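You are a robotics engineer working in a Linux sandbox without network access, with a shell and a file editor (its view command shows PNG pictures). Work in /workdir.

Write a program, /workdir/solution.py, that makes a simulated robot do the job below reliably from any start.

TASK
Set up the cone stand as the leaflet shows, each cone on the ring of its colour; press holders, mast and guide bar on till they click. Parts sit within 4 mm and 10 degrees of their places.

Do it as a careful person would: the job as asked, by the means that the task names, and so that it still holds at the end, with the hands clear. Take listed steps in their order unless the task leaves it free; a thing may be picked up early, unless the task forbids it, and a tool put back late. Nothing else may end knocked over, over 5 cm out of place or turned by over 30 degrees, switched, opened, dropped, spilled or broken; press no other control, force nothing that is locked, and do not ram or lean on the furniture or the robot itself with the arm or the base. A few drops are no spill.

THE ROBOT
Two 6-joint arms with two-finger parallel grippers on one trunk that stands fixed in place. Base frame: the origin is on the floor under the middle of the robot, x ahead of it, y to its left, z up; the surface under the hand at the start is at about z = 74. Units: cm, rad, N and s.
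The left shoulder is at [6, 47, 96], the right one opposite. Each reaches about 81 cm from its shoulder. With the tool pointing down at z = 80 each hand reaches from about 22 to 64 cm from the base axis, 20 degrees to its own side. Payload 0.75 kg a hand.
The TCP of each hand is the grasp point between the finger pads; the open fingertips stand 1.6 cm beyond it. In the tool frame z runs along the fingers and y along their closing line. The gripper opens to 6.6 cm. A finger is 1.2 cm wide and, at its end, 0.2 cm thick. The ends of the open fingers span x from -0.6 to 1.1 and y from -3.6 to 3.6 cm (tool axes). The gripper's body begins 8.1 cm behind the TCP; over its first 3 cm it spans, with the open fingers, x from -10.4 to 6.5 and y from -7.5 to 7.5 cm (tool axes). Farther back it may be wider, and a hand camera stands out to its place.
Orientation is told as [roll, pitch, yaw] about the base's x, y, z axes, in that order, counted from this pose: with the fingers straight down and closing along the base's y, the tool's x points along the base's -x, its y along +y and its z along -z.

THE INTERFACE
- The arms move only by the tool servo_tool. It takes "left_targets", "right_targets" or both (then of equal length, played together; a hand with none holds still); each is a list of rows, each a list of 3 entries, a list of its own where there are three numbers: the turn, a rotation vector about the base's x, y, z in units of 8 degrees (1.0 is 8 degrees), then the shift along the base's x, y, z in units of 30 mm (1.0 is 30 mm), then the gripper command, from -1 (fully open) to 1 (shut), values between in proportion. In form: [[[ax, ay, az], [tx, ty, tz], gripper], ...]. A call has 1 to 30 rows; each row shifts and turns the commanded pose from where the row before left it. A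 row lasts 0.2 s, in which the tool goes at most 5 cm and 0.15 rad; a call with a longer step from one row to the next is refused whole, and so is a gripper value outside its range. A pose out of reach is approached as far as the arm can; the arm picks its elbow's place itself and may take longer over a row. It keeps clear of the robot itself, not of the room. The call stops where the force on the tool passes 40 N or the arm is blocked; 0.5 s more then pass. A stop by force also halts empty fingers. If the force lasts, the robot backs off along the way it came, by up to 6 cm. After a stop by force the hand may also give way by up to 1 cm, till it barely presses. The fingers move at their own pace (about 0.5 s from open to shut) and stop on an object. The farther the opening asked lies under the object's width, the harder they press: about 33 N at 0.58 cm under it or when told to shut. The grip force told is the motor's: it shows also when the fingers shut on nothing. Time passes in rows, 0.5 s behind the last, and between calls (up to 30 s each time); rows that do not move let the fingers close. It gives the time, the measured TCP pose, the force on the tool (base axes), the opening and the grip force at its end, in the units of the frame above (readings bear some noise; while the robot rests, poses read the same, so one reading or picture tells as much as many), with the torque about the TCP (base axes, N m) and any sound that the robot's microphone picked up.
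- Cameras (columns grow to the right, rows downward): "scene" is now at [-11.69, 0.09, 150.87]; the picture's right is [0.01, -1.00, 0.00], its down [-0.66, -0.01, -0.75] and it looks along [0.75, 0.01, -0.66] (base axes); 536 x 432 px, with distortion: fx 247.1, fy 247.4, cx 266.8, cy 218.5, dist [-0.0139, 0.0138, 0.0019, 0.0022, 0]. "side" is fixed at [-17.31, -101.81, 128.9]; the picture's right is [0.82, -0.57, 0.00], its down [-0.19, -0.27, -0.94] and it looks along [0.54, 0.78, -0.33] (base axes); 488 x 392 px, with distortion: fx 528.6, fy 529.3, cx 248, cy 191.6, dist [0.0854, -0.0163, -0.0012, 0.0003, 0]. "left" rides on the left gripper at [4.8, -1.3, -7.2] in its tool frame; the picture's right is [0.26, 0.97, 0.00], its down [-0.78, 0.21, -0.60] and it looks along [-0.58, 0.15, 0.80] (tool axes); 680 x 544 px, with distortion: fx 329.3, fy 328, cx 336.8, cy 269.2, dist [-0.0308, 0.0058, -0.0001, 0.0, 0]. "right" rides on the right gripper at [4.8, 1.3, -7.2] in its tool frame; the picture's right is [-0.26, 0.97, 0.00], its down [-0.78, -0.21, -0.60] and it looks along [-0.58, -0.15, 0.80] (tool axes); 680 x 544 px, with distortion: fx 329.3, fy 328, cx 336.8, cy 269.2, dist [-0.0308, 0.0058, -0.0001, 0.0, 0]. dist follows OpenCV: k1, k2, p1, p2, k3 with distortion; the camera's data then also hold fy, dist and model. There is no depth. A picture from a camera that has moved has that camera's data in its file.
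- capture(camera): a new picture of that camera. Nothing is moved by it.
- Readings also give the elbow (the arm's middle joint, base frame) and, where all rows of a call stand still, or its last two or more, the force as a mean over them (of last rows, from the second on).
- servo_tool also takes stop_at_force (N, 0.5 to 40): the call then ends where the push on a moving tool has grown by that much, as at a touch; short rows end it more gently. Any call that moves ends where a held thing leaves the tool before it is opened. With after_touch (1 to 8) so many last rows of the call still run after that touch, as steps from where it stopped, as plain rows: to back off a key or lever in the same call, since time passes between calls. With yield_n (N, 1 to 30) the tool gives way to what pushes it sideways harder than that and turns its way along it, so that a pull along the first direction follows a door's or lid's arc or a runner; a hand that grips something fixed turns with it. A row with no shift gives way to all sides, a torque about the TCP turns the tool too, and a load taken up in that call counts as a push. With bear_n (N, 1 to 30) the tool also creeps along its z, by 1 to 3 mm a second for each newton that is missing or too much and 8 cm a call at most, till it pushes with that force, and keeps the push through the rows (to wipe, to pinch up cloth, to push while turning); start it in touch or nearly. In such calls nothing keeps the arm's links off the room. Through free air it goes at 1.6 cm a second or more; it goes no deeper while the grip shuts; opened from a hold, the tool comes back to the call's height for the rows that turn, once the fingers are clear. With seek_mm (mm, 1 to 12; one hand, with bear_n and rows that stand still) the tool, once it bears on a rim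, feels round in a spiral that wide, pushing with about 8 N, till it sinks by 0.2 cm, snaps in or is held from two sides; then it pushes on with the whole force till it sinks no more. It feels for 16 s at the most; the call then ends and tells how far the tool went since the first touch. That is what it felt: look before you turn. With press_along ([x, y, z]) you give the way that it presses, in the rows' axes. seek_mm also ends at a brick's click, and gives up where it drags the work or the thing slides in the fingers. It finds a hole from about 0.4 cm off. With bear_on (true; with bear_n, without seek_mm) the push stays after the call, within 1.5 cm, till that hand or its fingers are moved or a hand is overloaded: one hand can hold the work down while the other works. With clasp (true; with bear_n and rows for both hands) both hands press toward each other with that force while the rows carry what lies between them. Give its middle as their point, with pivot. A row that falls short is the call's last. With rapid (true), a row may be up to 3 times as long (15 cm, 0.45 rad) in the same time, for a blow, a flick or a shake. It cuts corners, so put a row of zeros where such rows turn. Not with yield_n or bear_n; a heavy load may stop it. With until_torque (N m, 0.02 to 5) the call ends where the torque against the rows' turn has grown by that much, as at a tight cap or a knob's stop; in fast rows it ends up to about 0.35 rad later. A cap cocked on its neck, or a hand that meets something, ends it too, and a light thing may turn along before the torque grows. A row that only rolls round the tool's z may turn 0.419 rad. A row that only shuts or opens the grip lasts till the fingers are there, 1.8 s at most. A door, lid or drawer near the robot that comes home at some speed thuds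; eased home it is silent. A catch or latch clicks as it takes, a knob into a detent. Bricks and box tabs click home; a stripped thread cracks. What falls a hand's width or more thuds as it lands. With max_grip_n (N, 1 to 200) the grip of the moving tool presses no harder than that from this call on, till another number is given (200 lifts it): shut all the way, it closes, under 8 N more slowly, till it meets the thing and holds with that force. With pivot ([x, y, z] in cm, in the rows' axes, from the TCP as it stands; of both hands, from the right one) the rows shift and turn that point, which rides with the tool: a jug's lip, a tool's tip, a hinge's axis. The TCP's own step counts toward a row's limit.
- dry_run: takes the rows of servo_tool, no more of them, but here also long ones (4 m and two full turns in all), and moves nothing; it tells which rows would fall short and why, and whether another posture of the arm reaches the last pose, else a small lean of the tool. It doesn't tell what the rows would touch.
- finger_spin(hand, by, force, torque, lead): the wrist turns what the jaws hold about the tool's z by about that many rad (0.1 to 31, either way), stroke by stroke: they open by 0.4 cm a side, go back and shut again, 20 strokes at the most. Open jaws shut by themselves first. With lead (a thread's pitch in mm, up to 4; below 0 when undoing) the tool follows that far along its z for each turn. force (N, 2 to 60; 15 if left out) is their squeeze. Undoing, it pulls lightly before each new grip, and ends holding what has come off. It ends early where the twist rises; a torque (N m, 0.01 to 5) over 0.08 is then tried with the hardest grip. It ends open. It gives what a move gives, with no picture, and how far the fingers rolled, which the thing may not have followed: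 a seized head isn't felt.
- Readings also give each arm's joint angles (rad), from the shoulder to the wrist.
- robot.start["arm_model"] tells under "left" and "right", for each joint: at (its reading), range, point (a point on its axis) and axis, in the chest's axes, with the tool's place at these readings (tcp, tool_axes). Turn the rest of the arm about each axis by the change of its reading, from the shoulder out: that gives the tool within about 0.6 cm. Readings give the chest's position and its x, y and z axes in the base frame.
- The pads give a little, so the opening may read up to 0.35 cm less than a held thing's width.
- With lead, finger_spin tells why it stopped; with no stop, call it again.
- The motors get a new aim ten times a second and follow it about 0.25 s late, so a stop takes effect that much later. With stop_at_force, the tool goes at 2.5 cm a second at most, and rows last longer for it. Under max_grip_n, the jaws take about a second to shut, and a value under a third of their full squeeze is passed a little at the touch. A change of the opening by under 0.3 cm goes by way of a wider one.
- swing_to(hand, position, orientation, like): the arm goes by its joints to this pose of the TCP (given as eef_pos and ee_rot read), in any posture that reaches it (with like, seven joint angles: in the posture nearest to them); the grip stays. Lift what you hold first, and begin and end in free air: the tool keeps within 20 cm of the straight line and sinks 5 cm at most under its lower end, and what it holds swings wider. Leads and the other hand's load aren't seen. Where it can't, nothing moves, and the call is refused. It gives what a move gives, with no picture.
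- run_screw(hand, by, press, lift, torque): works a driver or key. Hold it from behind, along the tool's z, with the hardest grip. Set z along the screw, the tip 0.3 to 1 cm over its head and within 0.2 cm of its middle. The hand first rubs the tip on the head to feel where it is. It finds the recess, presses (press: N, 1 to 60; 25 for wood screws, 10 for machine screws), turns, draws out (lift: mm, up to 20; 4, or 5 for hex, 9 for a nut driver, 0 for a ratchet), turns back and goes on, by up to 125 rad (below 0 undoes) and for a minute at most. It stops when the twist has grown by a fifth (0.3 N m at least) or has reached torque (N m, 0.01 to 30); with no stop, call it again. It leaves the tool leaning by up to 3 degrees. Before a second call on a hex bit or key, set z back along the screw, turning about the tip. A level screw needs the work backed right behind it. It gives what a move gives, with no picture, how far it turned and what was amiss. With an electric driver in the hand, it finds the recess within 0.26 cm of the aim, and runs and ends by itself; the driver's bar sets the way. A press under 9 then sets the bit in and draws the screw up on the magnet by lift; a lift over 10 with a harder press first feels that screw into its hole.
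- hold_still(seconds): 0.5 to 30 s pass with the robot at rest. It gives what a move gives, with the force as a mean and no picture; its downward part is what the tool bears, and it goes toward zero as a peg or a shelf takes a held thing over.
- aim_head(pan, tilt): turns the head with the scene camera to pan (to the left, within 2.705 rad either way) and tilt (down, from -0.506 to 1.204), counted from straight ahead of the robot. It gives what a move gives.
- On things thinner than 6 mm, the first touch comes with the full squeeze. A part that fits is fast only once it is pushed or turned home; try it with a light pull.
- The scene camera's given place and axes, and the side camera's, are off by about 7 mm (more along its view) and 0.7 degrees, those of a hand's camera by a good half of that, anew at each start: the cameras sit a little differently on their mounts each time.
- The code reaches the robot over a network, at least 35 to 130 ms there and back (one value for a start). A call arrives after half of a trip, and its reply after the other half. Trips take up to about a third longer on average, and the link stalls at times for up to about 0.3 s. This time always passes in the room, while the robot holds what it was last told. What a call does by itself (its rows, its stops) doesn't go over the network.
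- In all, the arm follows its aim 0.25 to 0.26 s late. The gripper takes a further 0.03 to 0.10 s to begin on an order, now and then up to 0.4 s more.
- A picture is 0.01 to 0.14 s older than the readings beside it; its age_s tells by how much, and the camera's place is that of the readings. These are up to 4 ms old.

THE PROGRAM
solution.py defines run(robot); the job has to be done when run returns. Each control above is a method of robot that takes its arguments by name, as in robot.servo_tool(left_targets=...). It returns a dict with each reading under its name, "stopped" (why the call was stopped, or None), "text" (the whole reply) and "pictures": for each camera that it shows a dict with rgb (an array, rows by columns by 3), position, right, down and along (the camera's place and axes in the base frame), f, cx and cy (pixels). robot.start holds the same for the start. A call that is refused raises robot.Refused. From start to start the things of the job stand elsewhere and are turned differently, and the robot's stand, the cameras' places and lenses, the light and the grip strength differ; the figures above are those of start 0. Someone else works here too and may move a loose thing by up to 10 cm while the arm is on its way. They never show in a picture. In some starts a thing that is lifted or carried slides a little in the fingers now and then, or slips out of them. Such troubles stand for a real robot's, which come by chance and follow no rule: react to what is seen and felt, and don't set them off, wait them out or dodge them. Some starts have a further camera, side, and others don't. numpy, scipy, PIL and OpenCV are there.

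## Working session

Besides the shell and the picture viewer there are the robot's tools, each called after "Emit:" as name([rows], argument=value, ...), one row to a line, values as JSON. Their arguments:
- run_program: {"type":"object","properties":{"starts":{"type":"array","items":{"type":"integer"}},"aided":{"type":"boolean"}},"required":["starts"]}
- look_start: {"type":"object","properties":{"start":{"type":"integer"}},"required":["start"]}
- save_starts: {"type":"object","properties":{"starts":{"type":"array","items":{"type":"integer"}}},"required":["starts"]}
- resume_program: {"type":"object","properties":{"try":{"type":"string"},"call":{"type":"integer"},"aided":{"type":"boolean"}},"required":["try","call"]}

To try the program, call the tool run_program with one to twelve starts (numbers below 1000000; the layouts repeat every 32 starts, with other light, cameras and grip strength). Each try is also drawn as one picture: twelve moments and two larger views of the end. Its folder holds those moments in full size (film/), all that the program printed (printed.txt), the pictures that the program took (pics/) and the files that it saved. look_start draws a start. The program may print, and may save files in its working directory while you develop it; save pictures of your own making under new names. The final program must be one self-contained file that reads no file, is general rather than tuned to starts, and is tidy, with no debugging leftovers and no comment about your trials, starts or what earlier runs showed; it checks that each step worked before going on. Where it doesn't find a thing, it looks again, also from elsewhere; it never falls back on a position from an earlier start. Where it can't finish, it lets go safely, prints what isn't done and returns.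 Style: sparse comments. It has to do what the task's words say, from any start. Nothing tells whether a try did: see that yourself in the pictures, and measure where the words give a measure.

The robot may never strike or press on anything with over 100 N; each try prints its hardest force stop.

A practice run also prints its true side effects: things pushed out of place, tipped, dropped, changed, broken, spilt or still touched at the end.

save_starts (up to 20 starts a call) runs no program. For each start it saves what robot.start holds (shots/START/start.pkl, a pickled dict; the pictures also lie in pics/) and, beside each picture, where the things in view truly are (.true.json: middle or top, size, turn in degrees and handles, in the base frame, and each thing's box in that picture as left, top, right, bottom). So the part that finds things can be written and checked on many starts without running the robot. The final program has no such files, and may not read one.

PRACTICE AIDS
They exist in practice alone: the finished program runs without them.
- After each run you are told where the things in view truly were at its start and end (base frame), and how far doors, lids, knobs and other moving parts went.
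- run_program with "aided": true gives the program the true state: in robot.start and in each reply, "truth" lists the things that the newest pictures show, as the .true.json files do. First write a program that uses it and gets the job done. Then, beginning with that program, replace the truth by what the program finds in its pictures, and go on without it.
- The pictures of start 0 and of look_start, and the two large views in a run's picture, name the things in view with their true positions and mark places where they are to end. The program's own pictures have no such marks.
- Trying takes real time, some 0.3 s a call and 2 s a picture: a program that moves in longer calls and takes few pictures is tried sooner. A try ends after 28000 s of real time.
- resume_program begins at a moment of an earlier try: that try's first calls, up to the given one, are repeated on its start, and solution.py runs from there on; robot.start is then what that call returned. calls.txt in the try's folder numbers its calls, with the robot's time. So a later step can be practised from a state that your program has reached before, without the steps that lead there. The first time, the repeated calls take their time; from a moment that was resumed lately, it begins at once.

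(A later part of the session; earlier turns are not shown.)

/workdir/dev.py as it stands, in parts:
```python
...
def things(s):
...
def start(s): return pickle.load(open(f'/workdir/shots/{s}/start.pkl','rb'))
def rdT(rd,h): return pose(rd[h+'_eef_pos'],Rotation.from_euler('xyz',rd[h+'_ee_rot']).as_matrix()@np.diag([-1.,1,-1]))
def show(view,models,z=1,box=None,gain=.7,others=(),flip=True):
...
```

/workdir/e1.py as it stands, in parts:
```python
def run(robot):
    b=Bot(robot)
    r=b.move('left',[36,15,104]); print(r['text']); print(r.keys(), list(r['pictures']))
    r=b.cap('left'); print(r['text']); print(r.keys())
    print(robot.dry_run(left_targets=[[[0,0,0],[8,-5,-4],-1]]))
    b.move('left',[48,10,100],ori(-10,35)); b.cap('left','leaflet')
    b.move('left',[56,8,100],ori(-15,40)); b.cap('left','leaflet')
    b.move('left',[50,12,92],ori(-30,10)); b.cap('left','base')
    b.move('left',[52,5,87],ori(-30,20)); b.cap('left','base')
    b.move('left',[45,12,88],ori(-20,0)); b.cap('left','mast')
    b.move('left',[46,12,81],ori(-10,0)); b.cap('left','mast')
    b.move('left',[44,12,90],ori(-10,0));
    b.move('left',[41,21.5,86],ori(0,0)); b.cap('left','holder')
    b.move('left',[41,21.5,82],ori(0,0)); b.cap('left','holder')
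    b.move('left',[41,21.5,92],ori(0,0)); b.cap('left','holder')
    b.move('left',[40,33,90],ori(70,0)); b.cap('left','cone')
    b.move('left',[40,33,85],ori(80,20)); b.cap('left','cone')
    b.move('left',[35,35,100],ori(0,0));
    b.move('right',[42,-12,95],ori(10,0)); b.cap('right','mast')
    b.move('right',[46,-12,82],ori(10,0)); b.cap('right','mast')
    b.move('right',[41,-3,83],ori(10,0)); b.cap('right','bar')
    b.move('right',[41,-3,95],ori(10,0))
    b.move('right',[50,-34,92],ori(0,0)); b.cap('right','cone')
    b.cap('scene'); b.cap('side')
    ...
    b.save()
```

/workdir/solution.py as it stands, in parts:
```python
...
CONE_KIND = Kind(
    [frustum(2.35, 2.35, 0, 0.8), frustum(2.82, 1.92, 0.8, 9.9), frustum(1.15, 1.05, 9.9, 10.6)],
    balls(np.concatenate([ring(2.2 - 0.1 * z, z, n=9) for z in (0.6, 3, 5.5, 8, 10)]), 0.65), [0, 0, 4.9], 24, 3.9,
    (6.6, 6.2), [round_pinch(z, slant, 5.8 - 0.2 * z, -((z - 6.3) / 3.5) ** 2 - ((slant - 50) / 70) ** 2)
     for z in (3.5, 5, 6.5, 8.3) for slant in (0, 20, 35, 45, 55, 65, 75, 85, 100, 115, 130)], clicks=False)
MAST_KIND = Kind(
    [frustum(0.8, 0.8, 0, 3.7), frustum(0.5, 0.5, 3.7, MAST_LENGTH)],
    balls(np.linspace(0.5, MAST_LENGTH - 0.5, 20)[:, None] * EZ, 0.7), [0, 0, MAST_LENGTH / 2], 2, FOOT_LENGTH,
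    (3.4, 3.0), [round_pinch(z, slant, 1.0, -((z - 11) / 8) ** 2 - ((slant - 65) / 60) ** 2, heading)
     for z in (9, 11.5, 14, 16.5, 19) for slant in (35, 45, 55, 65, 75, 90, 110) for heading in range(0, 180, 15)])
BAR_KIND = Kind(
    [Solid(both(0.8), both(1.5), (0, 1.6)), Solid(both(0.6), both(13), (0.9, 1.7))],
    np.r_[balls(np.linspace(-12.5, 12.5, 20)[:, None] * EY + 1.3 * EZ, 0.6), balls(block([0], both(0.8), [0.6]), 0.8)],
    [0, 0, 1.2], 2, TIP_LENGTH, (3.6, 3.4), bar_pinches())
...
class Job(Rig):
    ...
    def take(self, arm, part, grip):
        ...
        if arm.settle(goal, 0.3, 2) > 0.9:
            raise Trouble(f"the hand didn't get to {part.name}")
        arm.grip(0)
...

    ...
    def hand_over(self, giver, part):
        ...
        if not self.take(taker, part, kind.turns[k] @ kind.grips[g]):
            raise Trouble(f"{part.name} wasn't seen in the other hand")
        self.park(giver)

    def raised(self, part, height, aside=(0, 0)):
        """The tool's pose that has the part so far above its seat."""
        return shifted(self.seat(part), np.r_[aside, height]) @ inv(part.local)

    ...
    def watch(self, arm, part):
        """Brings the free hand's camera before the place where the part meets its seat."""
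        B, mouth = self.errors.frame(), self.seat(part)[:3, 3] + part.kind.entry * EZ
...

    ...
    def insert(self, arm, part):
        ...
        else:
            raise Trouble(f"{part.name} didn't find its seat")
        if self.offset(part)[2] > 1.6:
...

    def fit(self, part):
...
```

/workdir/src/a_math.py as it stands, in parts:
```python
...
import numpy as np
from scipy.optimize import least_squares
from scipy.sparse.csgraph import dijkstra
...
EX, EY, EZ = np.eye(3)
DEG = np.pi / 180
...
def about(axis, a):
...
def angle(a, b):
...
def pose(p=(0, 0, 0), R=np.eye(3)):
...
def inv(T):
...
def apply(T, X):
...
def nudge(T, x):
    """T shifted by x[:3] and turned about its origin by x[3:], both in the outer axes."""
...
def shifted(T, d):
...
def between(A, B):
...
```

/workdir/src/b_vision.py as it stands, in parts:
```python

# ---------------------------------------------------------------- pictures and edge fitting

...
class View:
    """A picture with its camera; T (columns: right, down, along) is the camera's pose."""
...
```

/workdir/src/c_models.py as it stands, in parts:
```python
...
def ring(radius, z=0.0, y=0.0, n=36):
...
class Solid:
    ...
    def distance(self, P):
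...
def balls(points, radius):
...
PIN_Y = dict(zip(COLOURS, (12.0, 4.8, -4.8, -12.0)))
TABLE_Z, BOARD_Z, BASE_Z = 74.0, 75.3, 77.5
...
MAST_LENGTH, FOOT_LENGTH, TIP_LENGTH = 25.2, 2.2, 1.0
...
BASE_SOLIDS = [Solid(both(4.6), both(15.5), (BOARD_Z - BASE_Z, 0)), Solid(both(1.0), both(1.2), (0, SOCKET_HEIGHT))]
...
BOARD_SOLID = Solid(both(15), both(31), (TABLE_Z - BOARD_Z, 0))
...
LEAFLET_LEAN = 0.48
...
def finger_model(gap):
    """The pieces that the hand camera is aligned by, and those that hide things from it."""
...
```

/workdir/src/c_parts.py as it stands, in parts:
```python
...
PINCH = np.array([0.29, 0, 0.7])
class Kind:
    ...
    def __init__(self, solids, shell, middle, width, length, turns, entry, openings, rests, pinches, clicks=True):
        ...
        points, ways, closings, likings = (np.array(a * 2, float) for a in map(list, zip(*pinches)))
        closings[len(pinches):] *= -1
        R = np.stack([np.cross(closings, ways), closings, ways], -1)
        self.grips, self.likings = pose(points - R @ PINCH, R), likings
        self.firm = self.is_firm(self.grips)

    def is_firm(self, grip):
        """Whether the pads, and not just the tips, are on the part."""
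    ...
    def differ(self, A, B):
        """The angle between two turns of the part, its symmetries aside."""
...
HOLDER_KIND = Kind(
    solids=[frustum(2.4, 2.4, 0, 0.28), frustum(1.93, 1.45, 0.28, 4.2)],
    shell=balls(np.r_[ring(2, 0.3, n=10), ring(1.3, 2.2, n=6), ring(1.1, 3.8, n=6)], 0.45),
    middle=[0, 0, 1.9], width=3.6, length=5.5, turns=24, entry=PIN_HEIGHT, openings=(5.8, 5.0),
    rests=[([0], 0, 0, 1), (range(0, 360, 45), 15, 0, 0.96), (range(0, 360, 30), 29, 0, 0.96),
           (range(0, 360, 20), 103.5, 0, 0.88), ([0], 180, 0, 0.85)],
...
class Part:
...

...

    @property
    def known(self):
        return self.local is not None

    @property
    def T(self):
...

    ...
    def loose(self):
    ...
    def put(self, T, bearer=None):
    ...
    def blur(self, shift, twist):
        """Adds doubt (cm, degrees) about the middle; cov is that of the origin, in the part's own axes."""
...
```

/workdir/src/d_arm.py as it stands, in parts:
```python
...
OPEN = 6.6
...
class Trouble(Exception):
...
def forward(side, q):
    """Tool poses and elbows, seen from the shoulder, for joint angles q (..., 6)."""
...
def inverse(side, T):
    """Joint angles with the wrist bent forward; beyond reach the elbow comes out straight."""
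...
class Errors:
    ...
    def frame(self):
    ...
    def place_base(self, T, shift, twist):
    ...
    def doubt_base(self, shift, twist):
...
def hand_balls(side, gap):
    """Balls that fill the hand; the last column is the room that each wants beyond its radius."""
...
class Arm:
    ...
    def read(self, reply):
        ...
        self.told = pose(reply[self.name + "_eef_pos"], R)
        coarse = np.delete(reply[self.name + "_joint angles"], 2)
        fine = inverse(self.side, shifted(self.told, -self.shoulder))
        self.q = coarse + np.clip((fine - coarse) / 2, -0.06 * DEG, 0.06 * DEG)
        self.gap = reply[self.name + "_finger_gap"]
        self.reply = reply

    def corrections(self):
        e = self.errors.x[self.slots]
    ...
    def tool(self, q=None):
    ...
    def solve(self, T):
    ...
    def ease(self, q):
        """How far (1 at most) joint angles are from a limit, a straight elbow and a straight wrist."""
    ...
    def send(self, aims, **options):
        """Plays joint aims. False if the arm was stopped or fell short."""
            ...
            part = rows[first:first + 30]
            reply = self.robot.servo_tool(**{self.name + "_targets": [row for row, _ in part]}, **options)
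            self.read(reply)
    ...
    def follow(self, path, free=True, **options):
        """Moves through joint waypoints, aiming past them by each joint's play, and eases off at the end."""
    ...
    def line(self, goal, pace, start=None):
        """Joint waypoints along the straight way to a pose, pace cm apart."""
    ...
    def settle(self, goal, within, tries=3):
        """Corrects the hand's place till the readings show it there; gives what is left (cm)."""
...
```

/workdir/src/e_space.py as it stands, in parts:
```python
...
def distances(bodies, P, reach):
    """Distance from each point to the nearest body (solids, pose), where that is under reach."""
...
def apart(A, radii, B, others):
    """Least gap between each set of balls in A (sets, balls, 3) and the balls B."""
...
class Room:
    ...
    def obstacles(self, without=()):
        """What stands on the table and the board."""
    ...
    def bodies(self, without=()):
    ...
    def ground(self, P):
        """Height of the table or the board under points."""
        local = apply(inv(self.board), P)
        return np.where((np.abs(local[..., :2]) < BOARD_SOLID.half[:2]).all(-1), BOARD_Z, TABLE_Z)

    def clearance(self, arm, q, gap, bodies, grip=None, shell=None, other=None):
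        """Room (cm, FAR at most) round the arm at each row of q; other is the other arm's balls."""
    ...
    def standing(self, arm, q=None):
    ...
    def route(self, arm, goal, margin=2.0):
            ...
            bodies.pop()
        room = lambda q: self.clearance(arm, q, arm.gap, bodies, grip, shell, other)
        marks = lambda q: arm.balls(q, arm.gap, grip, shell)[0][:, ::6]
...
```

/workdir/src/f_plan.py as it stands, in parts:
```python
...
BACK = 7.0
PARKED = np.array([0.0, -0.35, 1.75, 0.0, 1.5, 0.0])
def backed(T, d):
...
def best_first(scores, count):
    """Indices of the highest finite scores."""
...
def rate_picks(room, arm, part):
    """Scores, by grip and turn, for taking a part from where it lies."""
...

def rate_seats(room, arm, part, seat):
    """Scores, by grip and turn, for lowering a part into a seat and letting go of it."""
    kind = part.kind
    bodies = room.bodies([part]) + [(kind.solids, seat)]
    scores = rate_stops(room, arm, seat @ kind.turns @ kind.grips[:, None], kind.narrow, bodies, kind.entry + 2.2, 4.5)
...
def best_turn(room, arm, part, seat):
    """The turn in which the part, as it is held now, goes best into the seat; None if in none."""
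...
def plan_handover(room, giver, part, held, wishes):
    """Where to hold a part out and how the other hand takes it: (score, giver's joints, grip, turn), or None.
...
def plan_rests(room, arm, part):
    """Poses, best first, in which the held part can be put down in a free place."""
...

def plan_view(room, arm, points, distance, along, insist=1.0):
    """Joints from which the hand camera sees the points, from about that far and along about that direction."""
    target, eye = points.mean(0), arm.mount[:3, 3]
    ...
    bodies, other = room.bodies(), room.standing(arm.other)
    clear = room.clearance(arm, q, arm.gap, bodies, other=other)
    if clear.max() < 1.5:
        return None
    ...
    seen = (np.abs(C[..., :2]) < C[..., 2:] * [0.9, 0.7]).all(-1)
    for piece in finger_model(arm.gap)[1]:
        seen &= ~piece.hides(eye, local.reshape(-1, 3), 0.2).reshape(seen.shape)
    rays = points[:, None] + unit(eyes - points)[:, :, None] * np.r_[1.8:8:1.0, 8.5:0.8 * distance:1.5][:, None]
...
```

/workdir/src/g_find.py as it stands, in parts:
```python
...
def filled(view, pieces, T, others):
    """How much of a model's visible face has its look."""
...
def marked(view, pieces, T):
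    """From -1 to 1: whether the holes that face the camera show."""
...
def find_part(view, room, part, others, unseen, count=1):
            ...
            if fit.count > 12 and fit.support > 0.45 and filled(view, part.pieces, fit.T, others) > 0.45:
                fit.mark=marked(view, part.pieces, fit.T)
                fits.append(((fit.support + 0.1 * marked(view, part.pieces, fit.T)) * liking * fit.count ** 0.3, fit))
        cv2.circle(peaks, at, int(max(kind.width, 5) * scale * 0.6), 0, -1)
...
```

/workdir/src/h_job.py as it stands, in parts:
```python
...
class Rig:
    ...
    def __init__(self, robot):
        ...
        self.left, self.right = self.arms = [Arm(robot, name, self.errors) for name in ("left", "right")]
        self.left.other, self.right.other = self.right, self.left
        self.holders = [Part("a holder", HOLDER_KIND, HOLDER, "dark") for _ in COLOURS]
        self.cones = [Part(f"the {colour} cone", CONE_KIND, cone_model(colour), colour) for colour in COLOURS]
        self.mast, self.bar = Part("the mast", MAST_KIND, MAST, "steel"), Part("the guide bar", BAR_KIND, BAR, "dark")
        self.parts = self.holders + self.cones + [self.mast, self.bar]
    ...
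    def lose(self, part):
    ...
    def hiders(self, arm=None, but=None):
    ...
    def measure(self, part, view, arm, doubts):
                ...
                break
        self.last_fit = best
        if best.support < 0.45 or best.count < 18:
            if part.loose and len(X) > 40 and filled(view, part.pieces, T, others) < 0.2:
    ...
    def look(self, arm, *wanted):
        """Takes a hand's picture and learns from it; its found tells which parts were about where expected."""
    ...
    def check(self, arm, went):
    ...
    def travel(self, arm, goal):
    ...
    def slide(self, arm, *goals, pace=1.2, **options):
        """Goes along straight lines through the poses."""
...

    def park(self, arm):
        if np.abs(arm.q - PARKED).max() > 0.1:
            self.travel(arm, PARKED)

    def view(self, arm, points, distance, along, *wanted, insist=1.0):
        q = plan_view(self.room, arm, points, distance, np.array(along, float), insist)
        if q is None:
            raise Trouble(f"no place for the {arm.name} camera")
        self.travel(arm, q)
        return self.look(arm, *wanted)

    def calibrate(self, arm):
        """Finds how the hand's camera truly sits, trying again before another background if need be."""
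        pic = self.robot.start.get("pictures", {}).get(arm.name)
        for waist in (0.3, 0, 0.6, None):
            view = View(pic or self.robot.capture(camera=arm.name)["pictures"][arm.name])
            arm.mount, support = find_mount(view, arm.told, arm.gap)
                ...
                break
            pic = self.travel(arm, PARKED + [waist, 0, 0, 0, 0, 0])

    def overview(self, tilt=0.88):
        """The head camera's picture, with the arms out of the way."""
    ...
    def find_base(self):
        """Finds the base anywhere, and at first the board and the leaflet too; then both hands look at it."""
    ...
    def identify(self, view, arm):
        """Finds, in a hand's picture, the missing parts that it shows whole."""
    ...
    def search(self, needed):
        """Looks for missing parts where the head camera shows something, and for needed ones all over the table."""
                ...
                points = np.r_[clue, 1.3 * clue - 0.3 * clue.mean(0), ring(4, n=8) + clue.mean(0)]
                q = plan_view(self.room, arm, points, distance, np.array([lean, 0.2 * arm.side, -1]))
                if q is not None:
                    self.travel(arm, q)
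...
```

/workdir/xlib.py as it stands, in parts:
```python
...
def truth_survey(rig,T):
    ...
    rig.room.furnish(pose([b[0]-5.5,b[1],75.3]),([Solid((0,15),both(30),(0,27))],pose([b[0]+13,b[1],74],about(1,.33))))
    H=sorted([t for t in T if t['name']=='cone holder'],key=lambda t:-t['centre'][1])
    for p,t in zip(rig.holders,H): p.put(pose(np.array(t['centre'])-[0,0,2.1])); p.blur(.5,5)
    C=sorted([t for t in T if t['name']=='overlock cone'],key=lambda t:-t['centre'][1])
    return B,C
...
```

```bash
cd /workdir; cp -r src src_old3; cat > src/i_job.py <<'E'


# ---------------------------------------------------------------- the job

PATIENCE = 7


class Job(Rig):
    def __init__(self, robot):
        super().__init__(robot)
        for cone, y in zip(self.cones, PIN_Y.values()):
            cone.seat = pose([0, y, 0.28])
        self.mast.seat, self.bar.seat = pose([0, 0, 0.2]), pose([0, 0, 0.2 + MAST_LENGTH - TIP_LENGTH])
        self.stages = [self.holders, self.cones, [self.mast], [self.bar]]
        self.current, self.offered = None, set()

    def seat(self, part):
        return self.errors.frame() @ part.seat

    def offset(self, part):
        return part.T[:3, 3] - self.seat(part)[:3, 3]

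    def raised(self, part, height, aside=(0, 0)):
        """The tool's pose that has the part so far above its seat."""
        return shifted(self.seat(part), np.r_[aside, height]) @ inv(part.local)

    def clicked(self):
        return any(word in sound for sound in self.left.heard for word in ("snap", "click"))

    def wishes(self, arm, part):
        return rate_seats(self.room, arm, part, self.seat(part)).max(1)

    def choose_holder(self):
        """Pairs the loose holders with the free pins, and gives the one that is easiest to fit."""
        holders = [h for h in self.holders if not h.fitted]
        seats = [pose(y * EY) for y in PIN_Y.values() if not any(h.fitted and h.seat[1, 3] == y for h in self.holders)]
        scores = np.full((len(holders), len(seats)), -10.0)
        for arm in self.arms:
            here = np.array([rate_picks(self.room, arm, h).max(1) for h in holders])
            there = np.array([rate_seats(self.room, arm, holders[0], self.errors.frame() @ s).max(1) for s in seats])
            scores = np.maximum(scores, (here[:, None] + there).max(2))
        scores -= [[np.linalg.norm(h.middle - apply(self.errors.frame(), s[:3, 3])) / 100 for s in seats] for h in holders]
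        i, j = max(zip(*linear_sum_assignment(scores, maximize=True)), key=lambda pair: scores[pair])
        holders[i].seat = seats[j]
        return holders[i]

    def choose_cone(self):
        """The cone that the others, once fitted, would hamper most."""
        cones = [c for c in self.cones if not c.fitted]

        def hampered(cone):
            others = [(c.kind.solids, self.seat(c)) for c in cones if c is not cone]
            scores = [max((rate_picks(self.room, arm, cone).max(1) + rate_seats(self.room, arm, cone, self.seat(cone), more).max(1)).max()
                          for arm in self.arms) for more in ([], others)]
            return max(scores[0], 0) - max(scores[1], 0) + 0.05 * max(scores[0], -20) - 0.02 * abs(cone.seat[1, 3])

        return max(cones, key=hampered)

    def choose_grip(self, part):
        """The arm and grip that get a part to its seat: at once, by way of the other hand, or with a stop between."""
        kind, options = part.kind, []
        there = {arm: self.wishes(arm, part) for arm in self.arms}
        here = {arm: rate_picks(self.room, arm, part) for arm in self.arms}
        for arm in self.arms:
            here[arm] += 0.2 * min(part.mishaps, 4) * self.room.random.normal(size=here[arm].shape)
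            for scores in (here[arm] + there[arm][:, None], here[arm] - 10):
                options += [(scores[g, k], arm, g, k) for g, k in best_first(scores, 1)]
        for arm in self.arms if kind is not HOLDER_KIND else ():
            for g, in best_first(np.where(kind.firm, here[arm].max(1), -np.inf), 12):
                k = here[arm][g].argmax()
                if here[arm][g, k] + there[arm.other].max() - 2 > max(option[0] for option in options) + 0.2:
                    plan = plan_handover(self.room, arm, part, kind.turns[k] @ kind.grips[g], there[arm.other])
                    if plan:
                        options.append((here[arm][g, k] + there[arm.other][plan[2]] - 2, arm, g, k))
        if not options:
            return None
        score, arm, g, k = max(options, key=lambda option: option[0])
        return score, arm, kind.turns[k] @ kind.grips[g]

    def take(self, arm, part, grip):
        """Grips a part, lying or held out, after a look from close by. False if it has to be planned anew."""
        kind, planned = part.kind, part.T @ grip
        giver = part.bearer if part.bearer in self.arms else None
        arm.opening = kind.wide
        self.travel(arm, arm.solve(backed(planned, BACK)))
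        view = self.look(arm, part)
        if view.found.get(part) is False and part.mishaps < 3:
            if giver:
                raise Trouble(f"{part.name} wasn't seen in the other hand")
            part.mishaps += 1
            self.lose(part)
        if self.room.unsure:
            self.identify(view, arm)
        if not part.known:
            return False
        goal = part.T @ grip
        miss = np.linalg.norm(between(planned, goal).reshape(2, 3), axis=1)
        way = arm.solve(np.array([backed(goal, d) for d in (0, 2, 4.5)]))
        if self.room.clearance(arm, way, arm.gap, self.room.obstacles([part])).min() < -0.4 \
                or (miss > ([2.5, 20 * DEG] if giver else [1.2, 10 * DEG])).any():
            return False
        self.slide(arm, backed(goal, 4.5), backed(goal, 1.2))
        self.slide(arm, goal, pace=0.6, free=kind.is_firm(grip))
        if arm.settle(goal, 0.3, 2) > 1.0:
            raise Trouble(f"the hand didn't get to {part.name}")
        arm.grip(0)
        if arm.gap < 0.25:
            arm.grip(kind.wide)
            if not giver:
                self.lose(part)
            raise Trouble(f"the hand missed {part.name}")
        part.put(part.T, arm)
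        part.local[1, 3] -= apply(part.local, apply(grip, PINCH))[1]
        part.blur(0.25, 3)
        arm.load = part
        if giver:
            giver.load = None
            giver.grip(kind.wide)
            self.slide(giver, backed(giver.tool(), 5))
        else:
            self.slide(arm, shifted(arm.tool(), (kind.entry + 2 if part in self.offered else 4.5) * EZ))
        self.offered.discard(part)
        self.check(arm, True)
        return True

    def pick(self, part):
        """Takes a part, or else a neighbour that is in the way of the fingers."""
        choice = self.choose_grip(part)
        if choice:
            _, arm, grip = choice
            self.park(arm.other)
            return self.take(arm, part, grip)
        near = [p for p in self.parts if p.loose and p is not part and distances([(p.kind.solids, p.T)], part.middle, 20) < 9]
        for other in sorted(near, key=lambda p: np.linalg.norm(p.middle - part.middle)):
            for arm in self.arms:
                for g, k in best_first(rate_picks(self.room, arm, other), 1):
                    self.park(arm.other)
                    return self.take(arm, other, other.kind.turns[k] @ other.kind.grips[g])
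        self.lose(part)
        raise Trouble(f"no grip on {part.name}")

    def release(self, arm, part, T, bearer=None):
        arm.send([arm.q] * 2)
        arm.grip(max(part.kind.narrow, min(arm.gap + 1.5, OPEN)))
        arm.load = None
        part.put(T, bearer)
        self.slide(arm, backed(arm.tool(), 4.5), pace=0.8)

    def set_down(self, arm, part):
        """Puts a part down in a free place, if possible one from which it can go straight to its seat."""
        held, rests = part.local, plan_rests(self.room, arm, part)
        if not rests:
            raise Trouble(f"no place to put {part.name} down")

        def worth(T):
            part.put(T)
            return max((rate_picks(self.room, a, part) + there[a][:, None]).max() for a in self.arms)

        there = {a: self.wishes(a, part) for a in self.arms} if part is self.current else None
        T = max(rests, key=worth) if there else rests[0]
        part.bearer, part.local = arm, held
        self.park(arm.other)
        self.travel(arm, arm.solve(shifted(T @ inv(held), 4 * EZ)))
        self.look(arm)
        self.slide(arm, shifted(T @ inv(part.local), 0.8 * EZ))
        self.slide(arm, shifted(T @ inv(part.local), -0.25 * EZ), pace=0.4, free=False)
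        part.blur(0.3, 3)
        self.release(arm, part, T)

    def hand_over(self, giver, part):
        """Passes a part to the other hand so that it can be fitted from there. False if there is no such way."""
        kind, taker = part.kind, giver.other
        if kind is HOLDER_KIND or not kind.is_firm(inv(part.local)):
            return False
        self.park(taker)
        plan = plan_handover(self.room, giver, part, inv(part.local), self.wishes(taker, part))
        if plan is None and np.isfinite(self.wishes(giver, part)).any():
            plan = plan_handover(self.room, giver, part, inv(part.local), np.where(kind.firm, kind.likings, -np.inf))
        if plan is None:
            return False
        _, q, g, k = plan
        self.travel(giver, q)
        self.look(giver)
        if not self.take(taker, part, kind.turns[k] @ kind.grips[g]):
            raise Trouble(f"{part.name} wasn't where the other hand expected it")
        return True

    def watch(self, arm, part):
        """Brings the free hand's camera before the place where the part meets its seat."""
        B, mouth = self.errors.frame(), self.seat(part)[:3, 3] + part.kind.entry * EZ
        points = mouth + np.concatenate([ring(0.7, z, n=4) for z in (-0.5, 1, 2.5)])
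        if part is self.bar:
            along = (1, 0.8 * arm.side, 0)
        else:
            along = (1, 0.15 * arm.side, -0.55)
            rings = sorted(PIN_Y.values(), key=lambda y: abs(y - part.seat[1, 3]))[:2]
            points = np.r_[points, apply(B, np.concatenate([ring(3.4, 0, y, 6) for y in rings]))]
        lowered = arm.other.solve(self.raised(part, 0))
        self.travel(arm, self.viewpoint(arm, points, 17, along, 3, lowered))

    def aligned(self, arm, part):
        """Looks at the held part and its seat. False unless both were seen."""
        if part is not self.bar:
            view = self.look(arm)
            return bool(view.base and view.found.get(part))
        self.settle_in(self.mast)
        self.mast.blur(0.3, 0.2)
        view = self.look(arm, self.mast)
        if view.found[self.mast]:
            part.seat[:2, 3] = apply(self.mast.local, MAST_LENGTH * EZ)[:2]
        return bool(view.found[self.mast] and view.found.get(part))

    def centre(self, arm, part, height, aside, within):
        self.slide(arm, self.raised(part, height, aside), pace=0.6)
        for _ in range(3):
            miss = self.offset(part) - np.r_[aside, height]
            if np.hypot(*miss[:2]) < within and abs(miss[2]) < 0.25:
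                break
            self.check(arm, arm.follow([arm.solve(shifted(arm.tool(), -miss))]))

    def enter(self, arm, part):
        """Brings the part over its seat and into the mouth of it, with the other hand's camera to help at need."""
        kind, eye = part.kind, arm
        self.travel(arm, arm.solve(self.raised(part, kind.entry + 2)))
        seen = self.aligned(arm, part) and kind.round and part.mishaps < 2
        for aside in ((0, 0), (0, 0), (0, 0), (0.2, 0), (-0.2, 0), (0, 0.2), (0, -0.2)):
            for _ in range(0 if seen else 2):
                eye = arm.other
                self.watch(eye, part)
                if self.aligned(eye, part):
                    break
            if self.base_lost:
                raise Trouble("the base isn't where it was")
            self.offered.add(part)
            self.base_touched = True
            self.centre(arm, part, kind.entry + 0.45, aside, 0.12)
            self.slide(arm, self.raised(part, max(kind.entry - 1.1, 0.1), aside), pace=0.3, free=False)
            self.errors.doubt_base(0.2, 0.5)
            if self.clicked():
                return
            self.aligned(eye, part)
            miss = self.offset(part)
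            if miss[2] < kind.entry - 0.45 and np.hypot(*miss[:2]) < 0.7 and kind.differ(part.T[:3, :3], self.seat(part)[:3, :3]) < 12 * DEG:
                return
            self.slide(arm, shifted(arm.tool(), (kind.entry + 1.2 - miss[2]) * EZ), pace=0.6, free=False)
            seen = eye is not arm and self.aligned(eye, part)
        raise Trouble(f"{part.name} didn't find its seat")

    def press(self, arm, part):
        """Pushes straight down, harder each time, till the part clicks or, if it has no catch, is home."""
        home = arm.solve(self.raised(part, 0))
        for force in (4, 8, 13, 19, 26) if part.kind.clicks else (3, 7):
            if self.clicked() or (not part.kind.clicks and self.offset(part)[2] < 0.15):
                return
            strain = arm.strain(-force * EZ, part.T[:3, 3])
            aim = home + strain + np.clip(2 * strain, -arm.play, arm.play)
            self.check(arm, arm.send(list(np.linspace(arm.aim, aim, 4)[1:]) + [aim]))

    def insert(self, arm, part):
        kind = part.kind
        self.park(arm.other)
        arm.heard.clear()
        try:
            self.enter(arm, part)
            if not self.clicked():
                self.slide(arm, self.raised(part, 0.3 * kind.clicks), pace=0.45, free=False)
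                self.press(arm, part)
        except Trouble:
            if not (kind.clicks and self.clicked()):
                raise
        self.errors.doubt_base(*((0.5, 1.2) if kind.clicks else (0.2, 0.5)))
        if kind.clicks and not self.clicked():
            raise Trouble(f"{part.name} didn't click")
        part.fitted = kind.clicks
        self.release(arm, part, self.seat(part), self.errors)
        self.settle_in(part)
        if not (kind.clicks or self.inspect(part, arm)):
            raise Trouble(f"{part.name} doesn't sit right")

    def settle_in(self, part):
        part.put(self.seat(part), self.errors)
        part.cov = None
        part.blur(0.1, 0.7)

    def inspect(self, part, arm=None):
        """Looks at a seat. A part found there is fitted if it is a cone that sits right, and else counts as loose."""
        part.fitted = False
        seat = self.seat(part)
        for attempt in range(0 if arm else 1, 3):
            self.settle_in(part)
            if attempt:
                arm = self.arms[(seat[1, 3] < 0) ^ (attempt > 1)]
                self.park(arm.other)
                view = self.view(arm, apply(seat, part.kind.shell[::2, :3]), 14 + part.kind.length / 2, (1, 0.3 * arm.side, -0.5), part)
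            else:
                view = self.look(arm, part)
            miss = self.offset(part)
            if view.found[part] and not part.kind.clicks and np.hypot(*miss[:2]) < 0.55 and miss[2] < 0.4 \
                    and angle(part.T[:3, 2], EZ) < 7 * DEG:
                self.settle_in(part)
                part.fitted = True
                return True
            if view.found[part] and attempt:
                part.put(part.T)
                return False
        self.offered.discard(part)
        self.lose(part)
        return False

    def deliver(self, arm, part):
        """Does the next thing with a held part."""
        if part is not self.current:
            return self.set_down(arm, part)
        self.look(arm)
        turn = best_turn(self.room, arm, part, self.seat(part)) if part.kind.is_firm(inv(part.local)) else None
        if turn is not None:
            part.seat = part.seat @ turn
            self.insert(arm, part)
        elif not self.hand_over(arm, part):
            self.set_down(arm, part)

    def withdraw(self, arm):
        """Gets a hand out of a tight place after a step has failed."""
        if arm.load and arm.gap < 0.25:
            self.lose(arm.load)
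        part, T = arm.load, arm.tool()
        grip, shell = (inv(part.local), part.kind.shell) if part else (None, None)
        if self.room.clearance(arm, arm.q[None], arm.gap, self.room.bodies([part]), grip, shell)[0] > 1:
            return
        if not part and arm.gap < 3:
            arm.grip(3)
        for way in [backed(T, 6)] * (part is None) + [shifted(T, 6 * EZ), shifted(T, 4 * EZ)]:
            if arm.ease(arm.solve(way)) > -0.25:
                arm.follow(arm.line(way, 0.8), free=False)
                return

    def review(self):
        """Checks that the cones are still on; their place is all that holds them."""
        scene = self.overview()
        for cone in self.cones:
            if filled(scene, cone.pieces, cone.T, self.hiders(None, cone)) < 0.6:
                self.inspect(cone)
        for arm in self.arms:
            self.park(arm)
        return all(cone.fitted for cone in self.cones)

    def step(self):
        """Does the next thing that is due. True when all is done."""
        stage = next((stage for stage in self.stages if not all(p.fitted for p in stage)), None)
        holding = [arm for arm in self.arms if arm.load]
        gone = [part for part in self.offered if not part.known]
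        if self.room.board is None or self.base_lost:
            self.find_base()
        elif holding:
            self.deliver(holding[0], holding[0].load)
        elif gone:
            self.inspect(gone[0])
        elif stage is None:
            return self.review()
        elif self.room.unsure or not all(part.known for part in stage):
            self.search(stage)
        else:
            self.current = self.choose_holder() if stage is self.holders else self.choose_cone() if stage is self.cones else stage[0]
            self.pick(self.current)
        return False

    def work(self):
        for arm in self.arms:
            self.calibrate(arm)
        failures = 0
        for _ in range(110):
            count = sum(part.fitted for part in self.parts)
            try:
                if self.step():
                    return
                failures *= sum(part.fitted for part in self.parts) <= count
            except Exception as trouble:
                print("Trouble:", trouble)
                failures += 1
                if self.current:
                    self.current.mishaps += 1
                for arm in self.arms:
                    self.withdraw(arm)
                if failures > PATIENCE:
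                    return

    def finish(self):
        """Puts down what is still held and takes the hands away."""
        self.current = None
        for arm in self.arms:
            for _ in range(3):
                try:
                    if arm.load:
                        self.set_down(arm, arm.load)
                    self.park(arm)
                    break
                except Exception as trouble:
                    print("Trouble:", trouble)
                    self.withdraw(arm)


def run(robot):
    job = Job(robot)
    try:
        job.work()
    finally:
        job.finish()
    undone = [part.name for part in job.parts if not part.fitted]
    print("Not fitted: " + ", ".join(undone) if undone else "The cone stand is set up.")
E
python3 - <<'E'
import re
def sub(f,a,b,n=1):
    s=open(f).read(); assert s.count(a)>=1,(f,a); open(f,'w').write(s.replace(a,b) if n==0 else s.replace(a,b,n))
sub('src/a_math.py','import least_squares','import linear_sum_assignment')
sub('src/g_find.py',"                fit.mark=marked(view, part.pieces, fit.T)\n","")
sub('src/h_job.py',"        self.last_fit = best\n","")
sub('src/h_job.py',"self.left.other, self.right.other = self.right, self.left\n","self.left.other, self.right.other, self.right.heard = self.right, self.left, self.left.heard\n")
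sub('src/h_job.py',"            pic = self.travel(arm, PARKED + [waist, 0, 0, 0, 0, 0])\n","            pic = None\n            self.travel(arm, PARKED + [waist, 0, 0, 0, 0, 0])\n")
sub('src/h_job.py','''    def park(self, arm):
        if np.abs(arm.q - PARKED).max() > 0.1:
            self.travel(arm, PARKED)

    def view(self, arm, points, distance, along, *wanted, insist=1.0):
        q = plan_view(self.room, arm, points, distance, np.array(along, float), insist)
        if q is None:
            raise Trouble(f"no place for the {arm.name} camera")
        self.travel(arm, q)
        return self.look(arm, *wanted)
''','''    def park(self, arm):
        if np.abs(arm.q - PARKED).max() > 0.1:
            arm.opening = 0 if arm.load else OPEN
            self.travel(arm, PARKED)

    def viewpoint(self, arm, points, distance, along, insist=1.0, later=None):
        arm.opening = 0 if arm.load else OPEN
        q = plan_view(self.room, arm, points, distance, np.array(along, float), insist, later)
        if q is None:
            raise Trouble(f"no place for the {arm.name} camera")
        return q

    def view(self, arm, points, distance, along, *wanted):
        self.travel(arm, self.viewpoint(arm, points, distance, along))
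        return self.look(arm, *wanted)
''')
sub('src/h_job.py','''                q = plan_view(self.room, arm, points, distance, np.array([lean, 0.2 * arm.side, -1]))
''','''                arm.opening = OPEN
                q = plan_view(self.room, arm, points, distance, np.array([lean, 0.2 * arm.side, -1]))
''')
sub('src/f_plan.py','''def plan_view(room, arm, points, distance, along, insist=1.0):
    """Joints from which the hand camera sees the points, from about that far and along about that direction."""''','''def plan_view(room, arm, points, distance, along, insist=1.0, later=None):
    """Joints from which the hand camera sees the points, from about that far and along about that direction.

    later are joints that the other arm will go to meanwhile."""''')
sub('src/f_plan.py','''    clear = room.clearance(arm, q, arm.gap, bodies, other=other)
''','''    clear = np.minimum(*(room.clearance(arm, q, arm.span, bodies, other=o) for o in (other, room.standing(arm.other, later))))
''')
sub('src/f_plan.py',"finger_model(arm.gap)[1]:\n        seen","finger_model(arm.span)[1]:\n        seen")
sub('src/f_plan.py','''def rate_seats(room, arm, part, seat):''','''def rate_seats(room, arm, part, seat, more=()):''')
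sub('src/f_plan.py',"room.bodies([part]) + [(kind.solids, seat)]","room.bodies([part]) + [(kind.solids, seat), *more]")
sub('src/d_arm.py','''    def corrections(self):''','''    @property
    def span(self):
        return max(self.gap, self.opening)

    def corrections(self):''')
sub('src/e_space.py',"room = lambda q: self.clearance(arm, q, arm.gap, bodies","room = lambda q: self.clearance(arm, q, arm.span, bodies")
sub('src/e_space.py','''        """Height of the table or the board under points."""
        local = apply(inv(self.board), P)
        return np.where((np.abs(local[..., :2]) < BOARD_SOLID.half[:2]).all(-1), BOARD_Z, TABLE_Z)''','''        """Height of the table, the board or the base under points."""
        over = lambda T, solid: (np.abs(apply(inv(T), P)[..., :2]) < solid.half[:2]).all(-1)
        return np.select([over(self.errors.frame(), BASE_SOLIDS[0]), over(self.board, BOARD_SOLID)], [BASE_Z, BOARD_Z], TABLE_Z)''')
sub('src/c_parts.py',"        closings[len(pinches):] *= -1\n","        closings[len(pinches):] *= -1\n        likings[len(pinches):] -= 0.5 * self.round\n")
E
grep -n "least_squares" src/*.py; sed -n 1,50p t16.py; ls runs
```

```text
from sim import *
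RUNS={int(f.split('start')[1]):f for f in sorted(glob.glob('runs/01[34]_start*'))}
MID={HOLDER_KIND:('holder',2.1),CONE_KIND:('overlock',5.3),MAST_KIND:('mast',12.6),BAR_KIND:('bar',.85)}
def scene_rig(n):
    L=pickle.load(open(RUNS[n]+'/log.pkl','rb')); rig=rig_for(n); pic=L[0]['scene']['pic']
    v=View(pic); B=guess_base(v); v=View(pic,colour_gain(v,find_board(v,B)))
    f=fit_model([v],BASE,B,spread((1,1,.05),(.1,.1,3)),(),(3,2,2)); B=f.T; board=find_board(v,B); leaf=find_leaflet(v,board)
    rig.errors.place_base(B,1.5,1); rig.room.furnish(board,leaf); return rig,v,L,f
def report(rig,n,part,fit,off):
    name,m=MID[part.kind]; c=apply(fit.T,[0,0,m])-off
    t=min([t for t in things(n) if name in t['name']],key=lambda t:np.linalg.norm(c-t['centre']))
    tilt=np.degrees(np.arccos(fit.T[2,2])); e=c-t['centre']; bad=np.linalg.norm(e)>1.5 or abs(tilt-t['tilt'])>10
    return bad,f"{part.name:16s} err {e} tilt {tilt:.0f}/{t['tilt']} sup {fit.support:.2f} n {fit.count}"
def seek(rig,v,arm,n,off,verbose):
    for group in [[c] for c in rig.cones]+[rig.holders,[rig.bar],[rig.mast]]:
        p=group[0]; t0=time.time(); fits=find_part(v,rig.room,p,rig.hiders(v,arm,p),rig.unseen(v,arm,p.look),len(group))
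        if len(fits)<len(group) and (arm is None or verbose): print('    MISSING',p.name,len(fits))
        for p,f in zip(group,fits):
            p.put(f.T); bad,txt=report(rig,n,p,f,off)
            ex=v.open_at(v.project(apply(f.T,p.kind.shell[:,:3]))).mean(); txt+=f' ex {ex:.2f} mark {f.mark:.1f}'; p.ex=ex
            if (bad or f.support<.62) and ex>.8 or verbose: print('    ','BAD' if bad else '   ',txt,f'{time.time()-t0:.1f}s')
if __name__=='__main__':
    ims=[]; ns=[int(a) for a in sys.argv[1].split(',')] if len(sys.argv)>1 else sorted(RUNS)
    for n in ns:
        rig,v,L,f=scene_rig(n); b=np.array([t for t in things(n) if t['name']=='stand base'][0]['centre']); off=np.r_[f.T[:2,3]-b[:2],0]
        lf=[t for t in things(n) if 'leaf' in t['name']]; LF=rig.room.leaflet; t0=time.time()
        print(n,f'base sup {f.support:.2f} gain',v.gain,'board',(inv(f.T)@rig.room.board)[:2,3],'leaf',LF[:2,3]+9.65*unit(LF[:2,0])-off[:2],round(np.degrees(np.arctan2(LF[1,0],LF[0,0]))-90),round(np.degrees(np.arccos(LF[2,2]))),lf and (lf[0]['centre'],lf[0]['yaw']))
        seek(rig,v,None,n,off,len(ns)<3)
        ims.append(show(v,[(BOARD,rig.room.board),(LEAFLET,LF)]+[(p.pieces,p.T) for p in rig.parts if p.known],2.4,(b+[3,0,0],270,180),1,flip=False))
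    mont(ims[:9],'v/a.png',3,labels=ns)
003_start4
004_start0
005_start25
005_start5
006_start25
007_start0
008_start0
009_start0
009_start25
010_start0
011_start25
012_start25
013_start0
013_start14
013_start29
013_start4
014_start1
014_start11
014_start14
014_start17
014_start20
014_start28
014_start3
014_start5
014_start6
014_start9
```

```bash
cd /workdir; cat > fake.py <<'E'
# kinematic stand-in: checks the planning and the job's logic on all layouts
from dev import *
import types, traceback
def truth_poses(n,seed):
    T=things(n); rng=np.random.default_rng(n*10+seed)
    b=[t for t in T if t['name']=='stand base'][0]['centre']; B=pose([b[0],b[1],77.5]); board=pose([b[0]-5.5,b[1],75.3])
    out=[]
    for t in sorted([t for t in T if t['name']=='cone holder'],key=lambda t:-t['centre'][1]):
        c=np.array(t['centre']); l=c-board[:3,3]; e=np.abs(l[:2])-[15,31]
        d=np.array([np.sign(l[0]),0,0]) if e[0]>e[1] else np.array([0,np.sign(l[1]),0])
        R=turn(np.cross(EZ,d)*t['tilt']*DEG); out.append(pose(c-R@[0,0,2.1],R))
    C=sorted([t for t in T if t['name']=='overlock cone'],key=lambda t:-t['centre'][1]); assert len(C)==4 and len(out)==4,(n,len(C),len(out))
    if seed%2: C=[C[1],C[0],C[3],C[2]]
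    for t in (C[2],C[0],C[3],C[1]):
        R=about(2,(t['yaw']+rng.choice([-90,90]))*DEG)@about(1,t['tilt']*DEG); out.append(pose(np.array(t['centre'])-R@[0,0,5.3],R))
    t=[t for t in T if t['name']=='stand mast'][0]; R=about(0,np.pi/2); out.append(pose(np.array(t['centre'])-R@[0,0,12.6],R))
    t=[t for t in T if t['name']=='guide bar'][0]; R=about(2,(t['yaw']+90)*DEG)@about(1,t['tilt']*DEG); out.append(pose(np.array(t['centre'])-R@[0,0,.85],R))
    lf=[t for t in T if 'leaf' in t['name']]
    leaf=pose([b[0]+13,b[1],74],about(1,LEAFLET_LEAN))
    if lf:
        R=about(2,(lf[0]['yaw']+90)*DEG); leaf=pose(np.r_[lf[0]['centre'][:2],74]-9.65*R[:,0],R@about(1,LEAFLET_LEAN))
    return B,board,leaf,out
class Fake:
    Refused=Exception
    def __init__(s,n): s.start=start(n); s.state=dict(s.start); s.rows=0; s.worst=(9,''); s.tag=''
    def servo_tool(s,**k):
        job=s.job; name='left' if 'left_targets' in k else 'right'; arm=getattr(job,name); st=s.state; rows=k[name+'_targets']
        T=s.cmd[name]; qs=[]
        for r,t,g in rows:
            T=nudge(T,np.r_[np.array(t)*3,np.array(r)*8*DEG]); qs.append(inverse(arm.side,T))
        s.cmd[name]=T; s.rows+=len(rows)+3; q=qs[-1]; W=shifted(T,arm.shoulder); gap=3.3*(1-g)
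        if gap<.1:
            for p in job.parts:
                if p.known and min(x.distance(apply(inv(p.T),apply(W,PINCH))) for x in p.kind.solids)<.8: gap={HOLDER_KIND:3.4,CONE_KIND:4.3,MAST_KIND:.9,BAR_KIND:1.2}[p.kind]
        st.update({name+'_eef_pos':W[:3,3],name+'_ee_rot':Rotation.from_matrix(W[:3,:3]@np.diag([-1.,1,-1])).as_euler('xyz'),name+'_joint angles':np.insert(q,2,0),name+'_finger_gap':gap,'stopped':None,'heard':None})
        load=arm.load; room=job.room; u=room.unsure; room.unsure=False
        P,rad=arm.balls(np.array(qs),gap); hb=hand_balls(arm.side,gap); rad[:len(hb)]=hb[:,3]
        near=[p for p in job.parts if p.known and (p is load or p.bearer is arm.other or gap>.1 and arm.opening==0 and p is job.current)]
        c=(distances(room.bodies(near),P,rad+3)-rad).min(); o=room.standing(arm.other); c2=apart(P,rad,*o).min()+.5
        room.unsure=u
        if min(c,c2)<s.worst[0]: s.worst=(round(min(c,c2),2),s.tag+(' arm' if c2<c else ''))
        if load and load.kind.clicks and load.seat is not None and np.linalg.norm((W@load.local)[:3,3]-job.seat(load)[:3,3])<.5 and (W@load.local)[2,3]-job.seat(load)[2,3]<.05: st['heard']='snap'
        return dict(st)
class FakeJob(Job):
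    def __init__(s,n,seed):
        r=Fake(n); super().__init__(r); r.job=s; s.truth=truth_poses(n,seed); r.cmd={}; s.notes=[]
        for a in s.arms:
            v=View(r.start['pictures'][a.name]); a.mount=inv(a.told)@v.read; a.q=PARKED.copy(); a.aim=a.q.copy(); r.cmd[a.name]=forward(a.side,a.q)[0]; a.play*=0; a.play_cov*=0
            W=shifted(r.cmd[a.name],a.shoulder)
            r.state.update({a.name+'_eef_pos':W[:3,3],a.name+'_ee_rot':Rotation.from_matrix(W[:3,:3]@np.diag([-1.,1,-1])).as_euler('xyz'),a.name+'_joint angles':np.insert(a.q,2,0)})
    def calibrate(s,a): pass
    def find_base(s):
        B,s.room.board,s.room.leaflet,_=s.truth; s.errors.place_base(B,0,0)
    def search(s,needed):
        for p,T in zip(s.parts,s.truth[3]):
            if not p.known: p.put(T); p.blur(.3,3)
        s.room.unsure=False
    def identify(s,*a): pass
    def review(s): return True
    def look(s,arm,*w): return types.SimpleNamespace(base=True,found={p:True for p in s.parts})
    def choose_grip(s,part):
        r=super().choose_grip(part); nm=part.name.split()[1][:3]
        s.notes.append(f'{nm}:{r[1].name[0].upper()}{r[0]:.1f}' if r else nm+':NONE'); return r
def tagged(name,note=None):
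    f=getattr(Job,name)
    def g(s,*a,**k):
        old=s.robot.tag; s.robot.tag=name+' '+' '.join(x.name for x in a if hasattr(x,'name'))
        try:
            r=f(s,*a,**k)
            if note and r is not False: s.notes.append(note)
            return r
        except Trouble: raise
        except Exception: traceback.print_exc(); raise
        finally: s.robot.tag=old
    setattr(FakeJob,name,g)
tagged('take');tagged('insert');tagged('hand_over','HAND');tagged('set_down','DOWN');tagged('watch');tagged('park');tagged('step')
if __name__=='__main__':
    ns=[int(a) for a in sys.argv[1].split(',')] if len(sys.argv)>1 and sys.argv[1]!='all' else range(32); seed=int(sys.argv[2]) if len(sys.argv)>2 else 0
    for n in ns:
        t0=time.process_time(); j=FakeJob(n,seed); j.work(); j.finish()
        print(n,j.truth[0][:2,3],'OK  ' if all(p.fitted for p in j.parts) else 'FAIL',' '.join(j.notes),'|',j.robot.worst,f'sim {j.robot.rows*.2:.0f} cpu {time.process_time()-t0:.0f}',flush=True)
E
OMP_NUM_THREADS=1 timeout 500 python3 fake.py 25,0,14
```

```text
Trouble: a holder slipped out of the hand
Trouble: a holder slipped out of the hand
Trouble: a holder slipped out of the hand
Trouble: a holder slipped out of the hand
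Trouble: a holder slipped out of the hand
Trouble: a holder slipped out of the hand
Trouble: a holder slipped out of the hand
Trouble: a holder slipped out of the hand
25 [53.   0.5] FAIL hol:L5.4 hol:L5.6 hol:L5.8 hol:L6.4 hol:L6.6 hol:L6.9 hol:L7.2 hol:L7.3 | (np.float64(0.98), 'take left a holder') sim 131 cpu 2
Trouble: a holder slipped out of the hand
Trouble: a holder slipped out of the hand
Trouble: a holder slipped out of the hand
Trouble: a holder slipped out of the hand
Trouble: a holder slipped out of the hand
Trouble: a holder slipped out of the hand
Trouble: a holder slipped out of the hand
Trouble: a holder slipped out of the hand
0 [58.   0.5] FAIL hol:L5.4 hol:L5.7 hol:L5.5 hol:L6.3 hol:L6.4 hol:L7.6 hol:L5.9 hol:L6.1 | (np.float64(0.98), 'take left a holder') sim 134 cpu 2
Trouble: a holder slipped out of the hand
Trouble: a holder slipped out of the hand
Trouble: a holder slipped out of the hand
Trouble: a holder slipped out of the hand
Trouble: a holder slipped out of the hand
Trouble: a holder slipped out of the hand
Trouble: a holder slipped out of the hand
Trouble: a holder slipped out of the hand
14 [58.   5.5] FAIL hol:L5.4 hol:L5.5 hol:L5.6 hol:L5.8 hol:L6.1 hol:L6.4 hol:L6.7 hol:L6.9 | (np.float64(0.98), 'take left a holder') sim 155 cpu 2
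```

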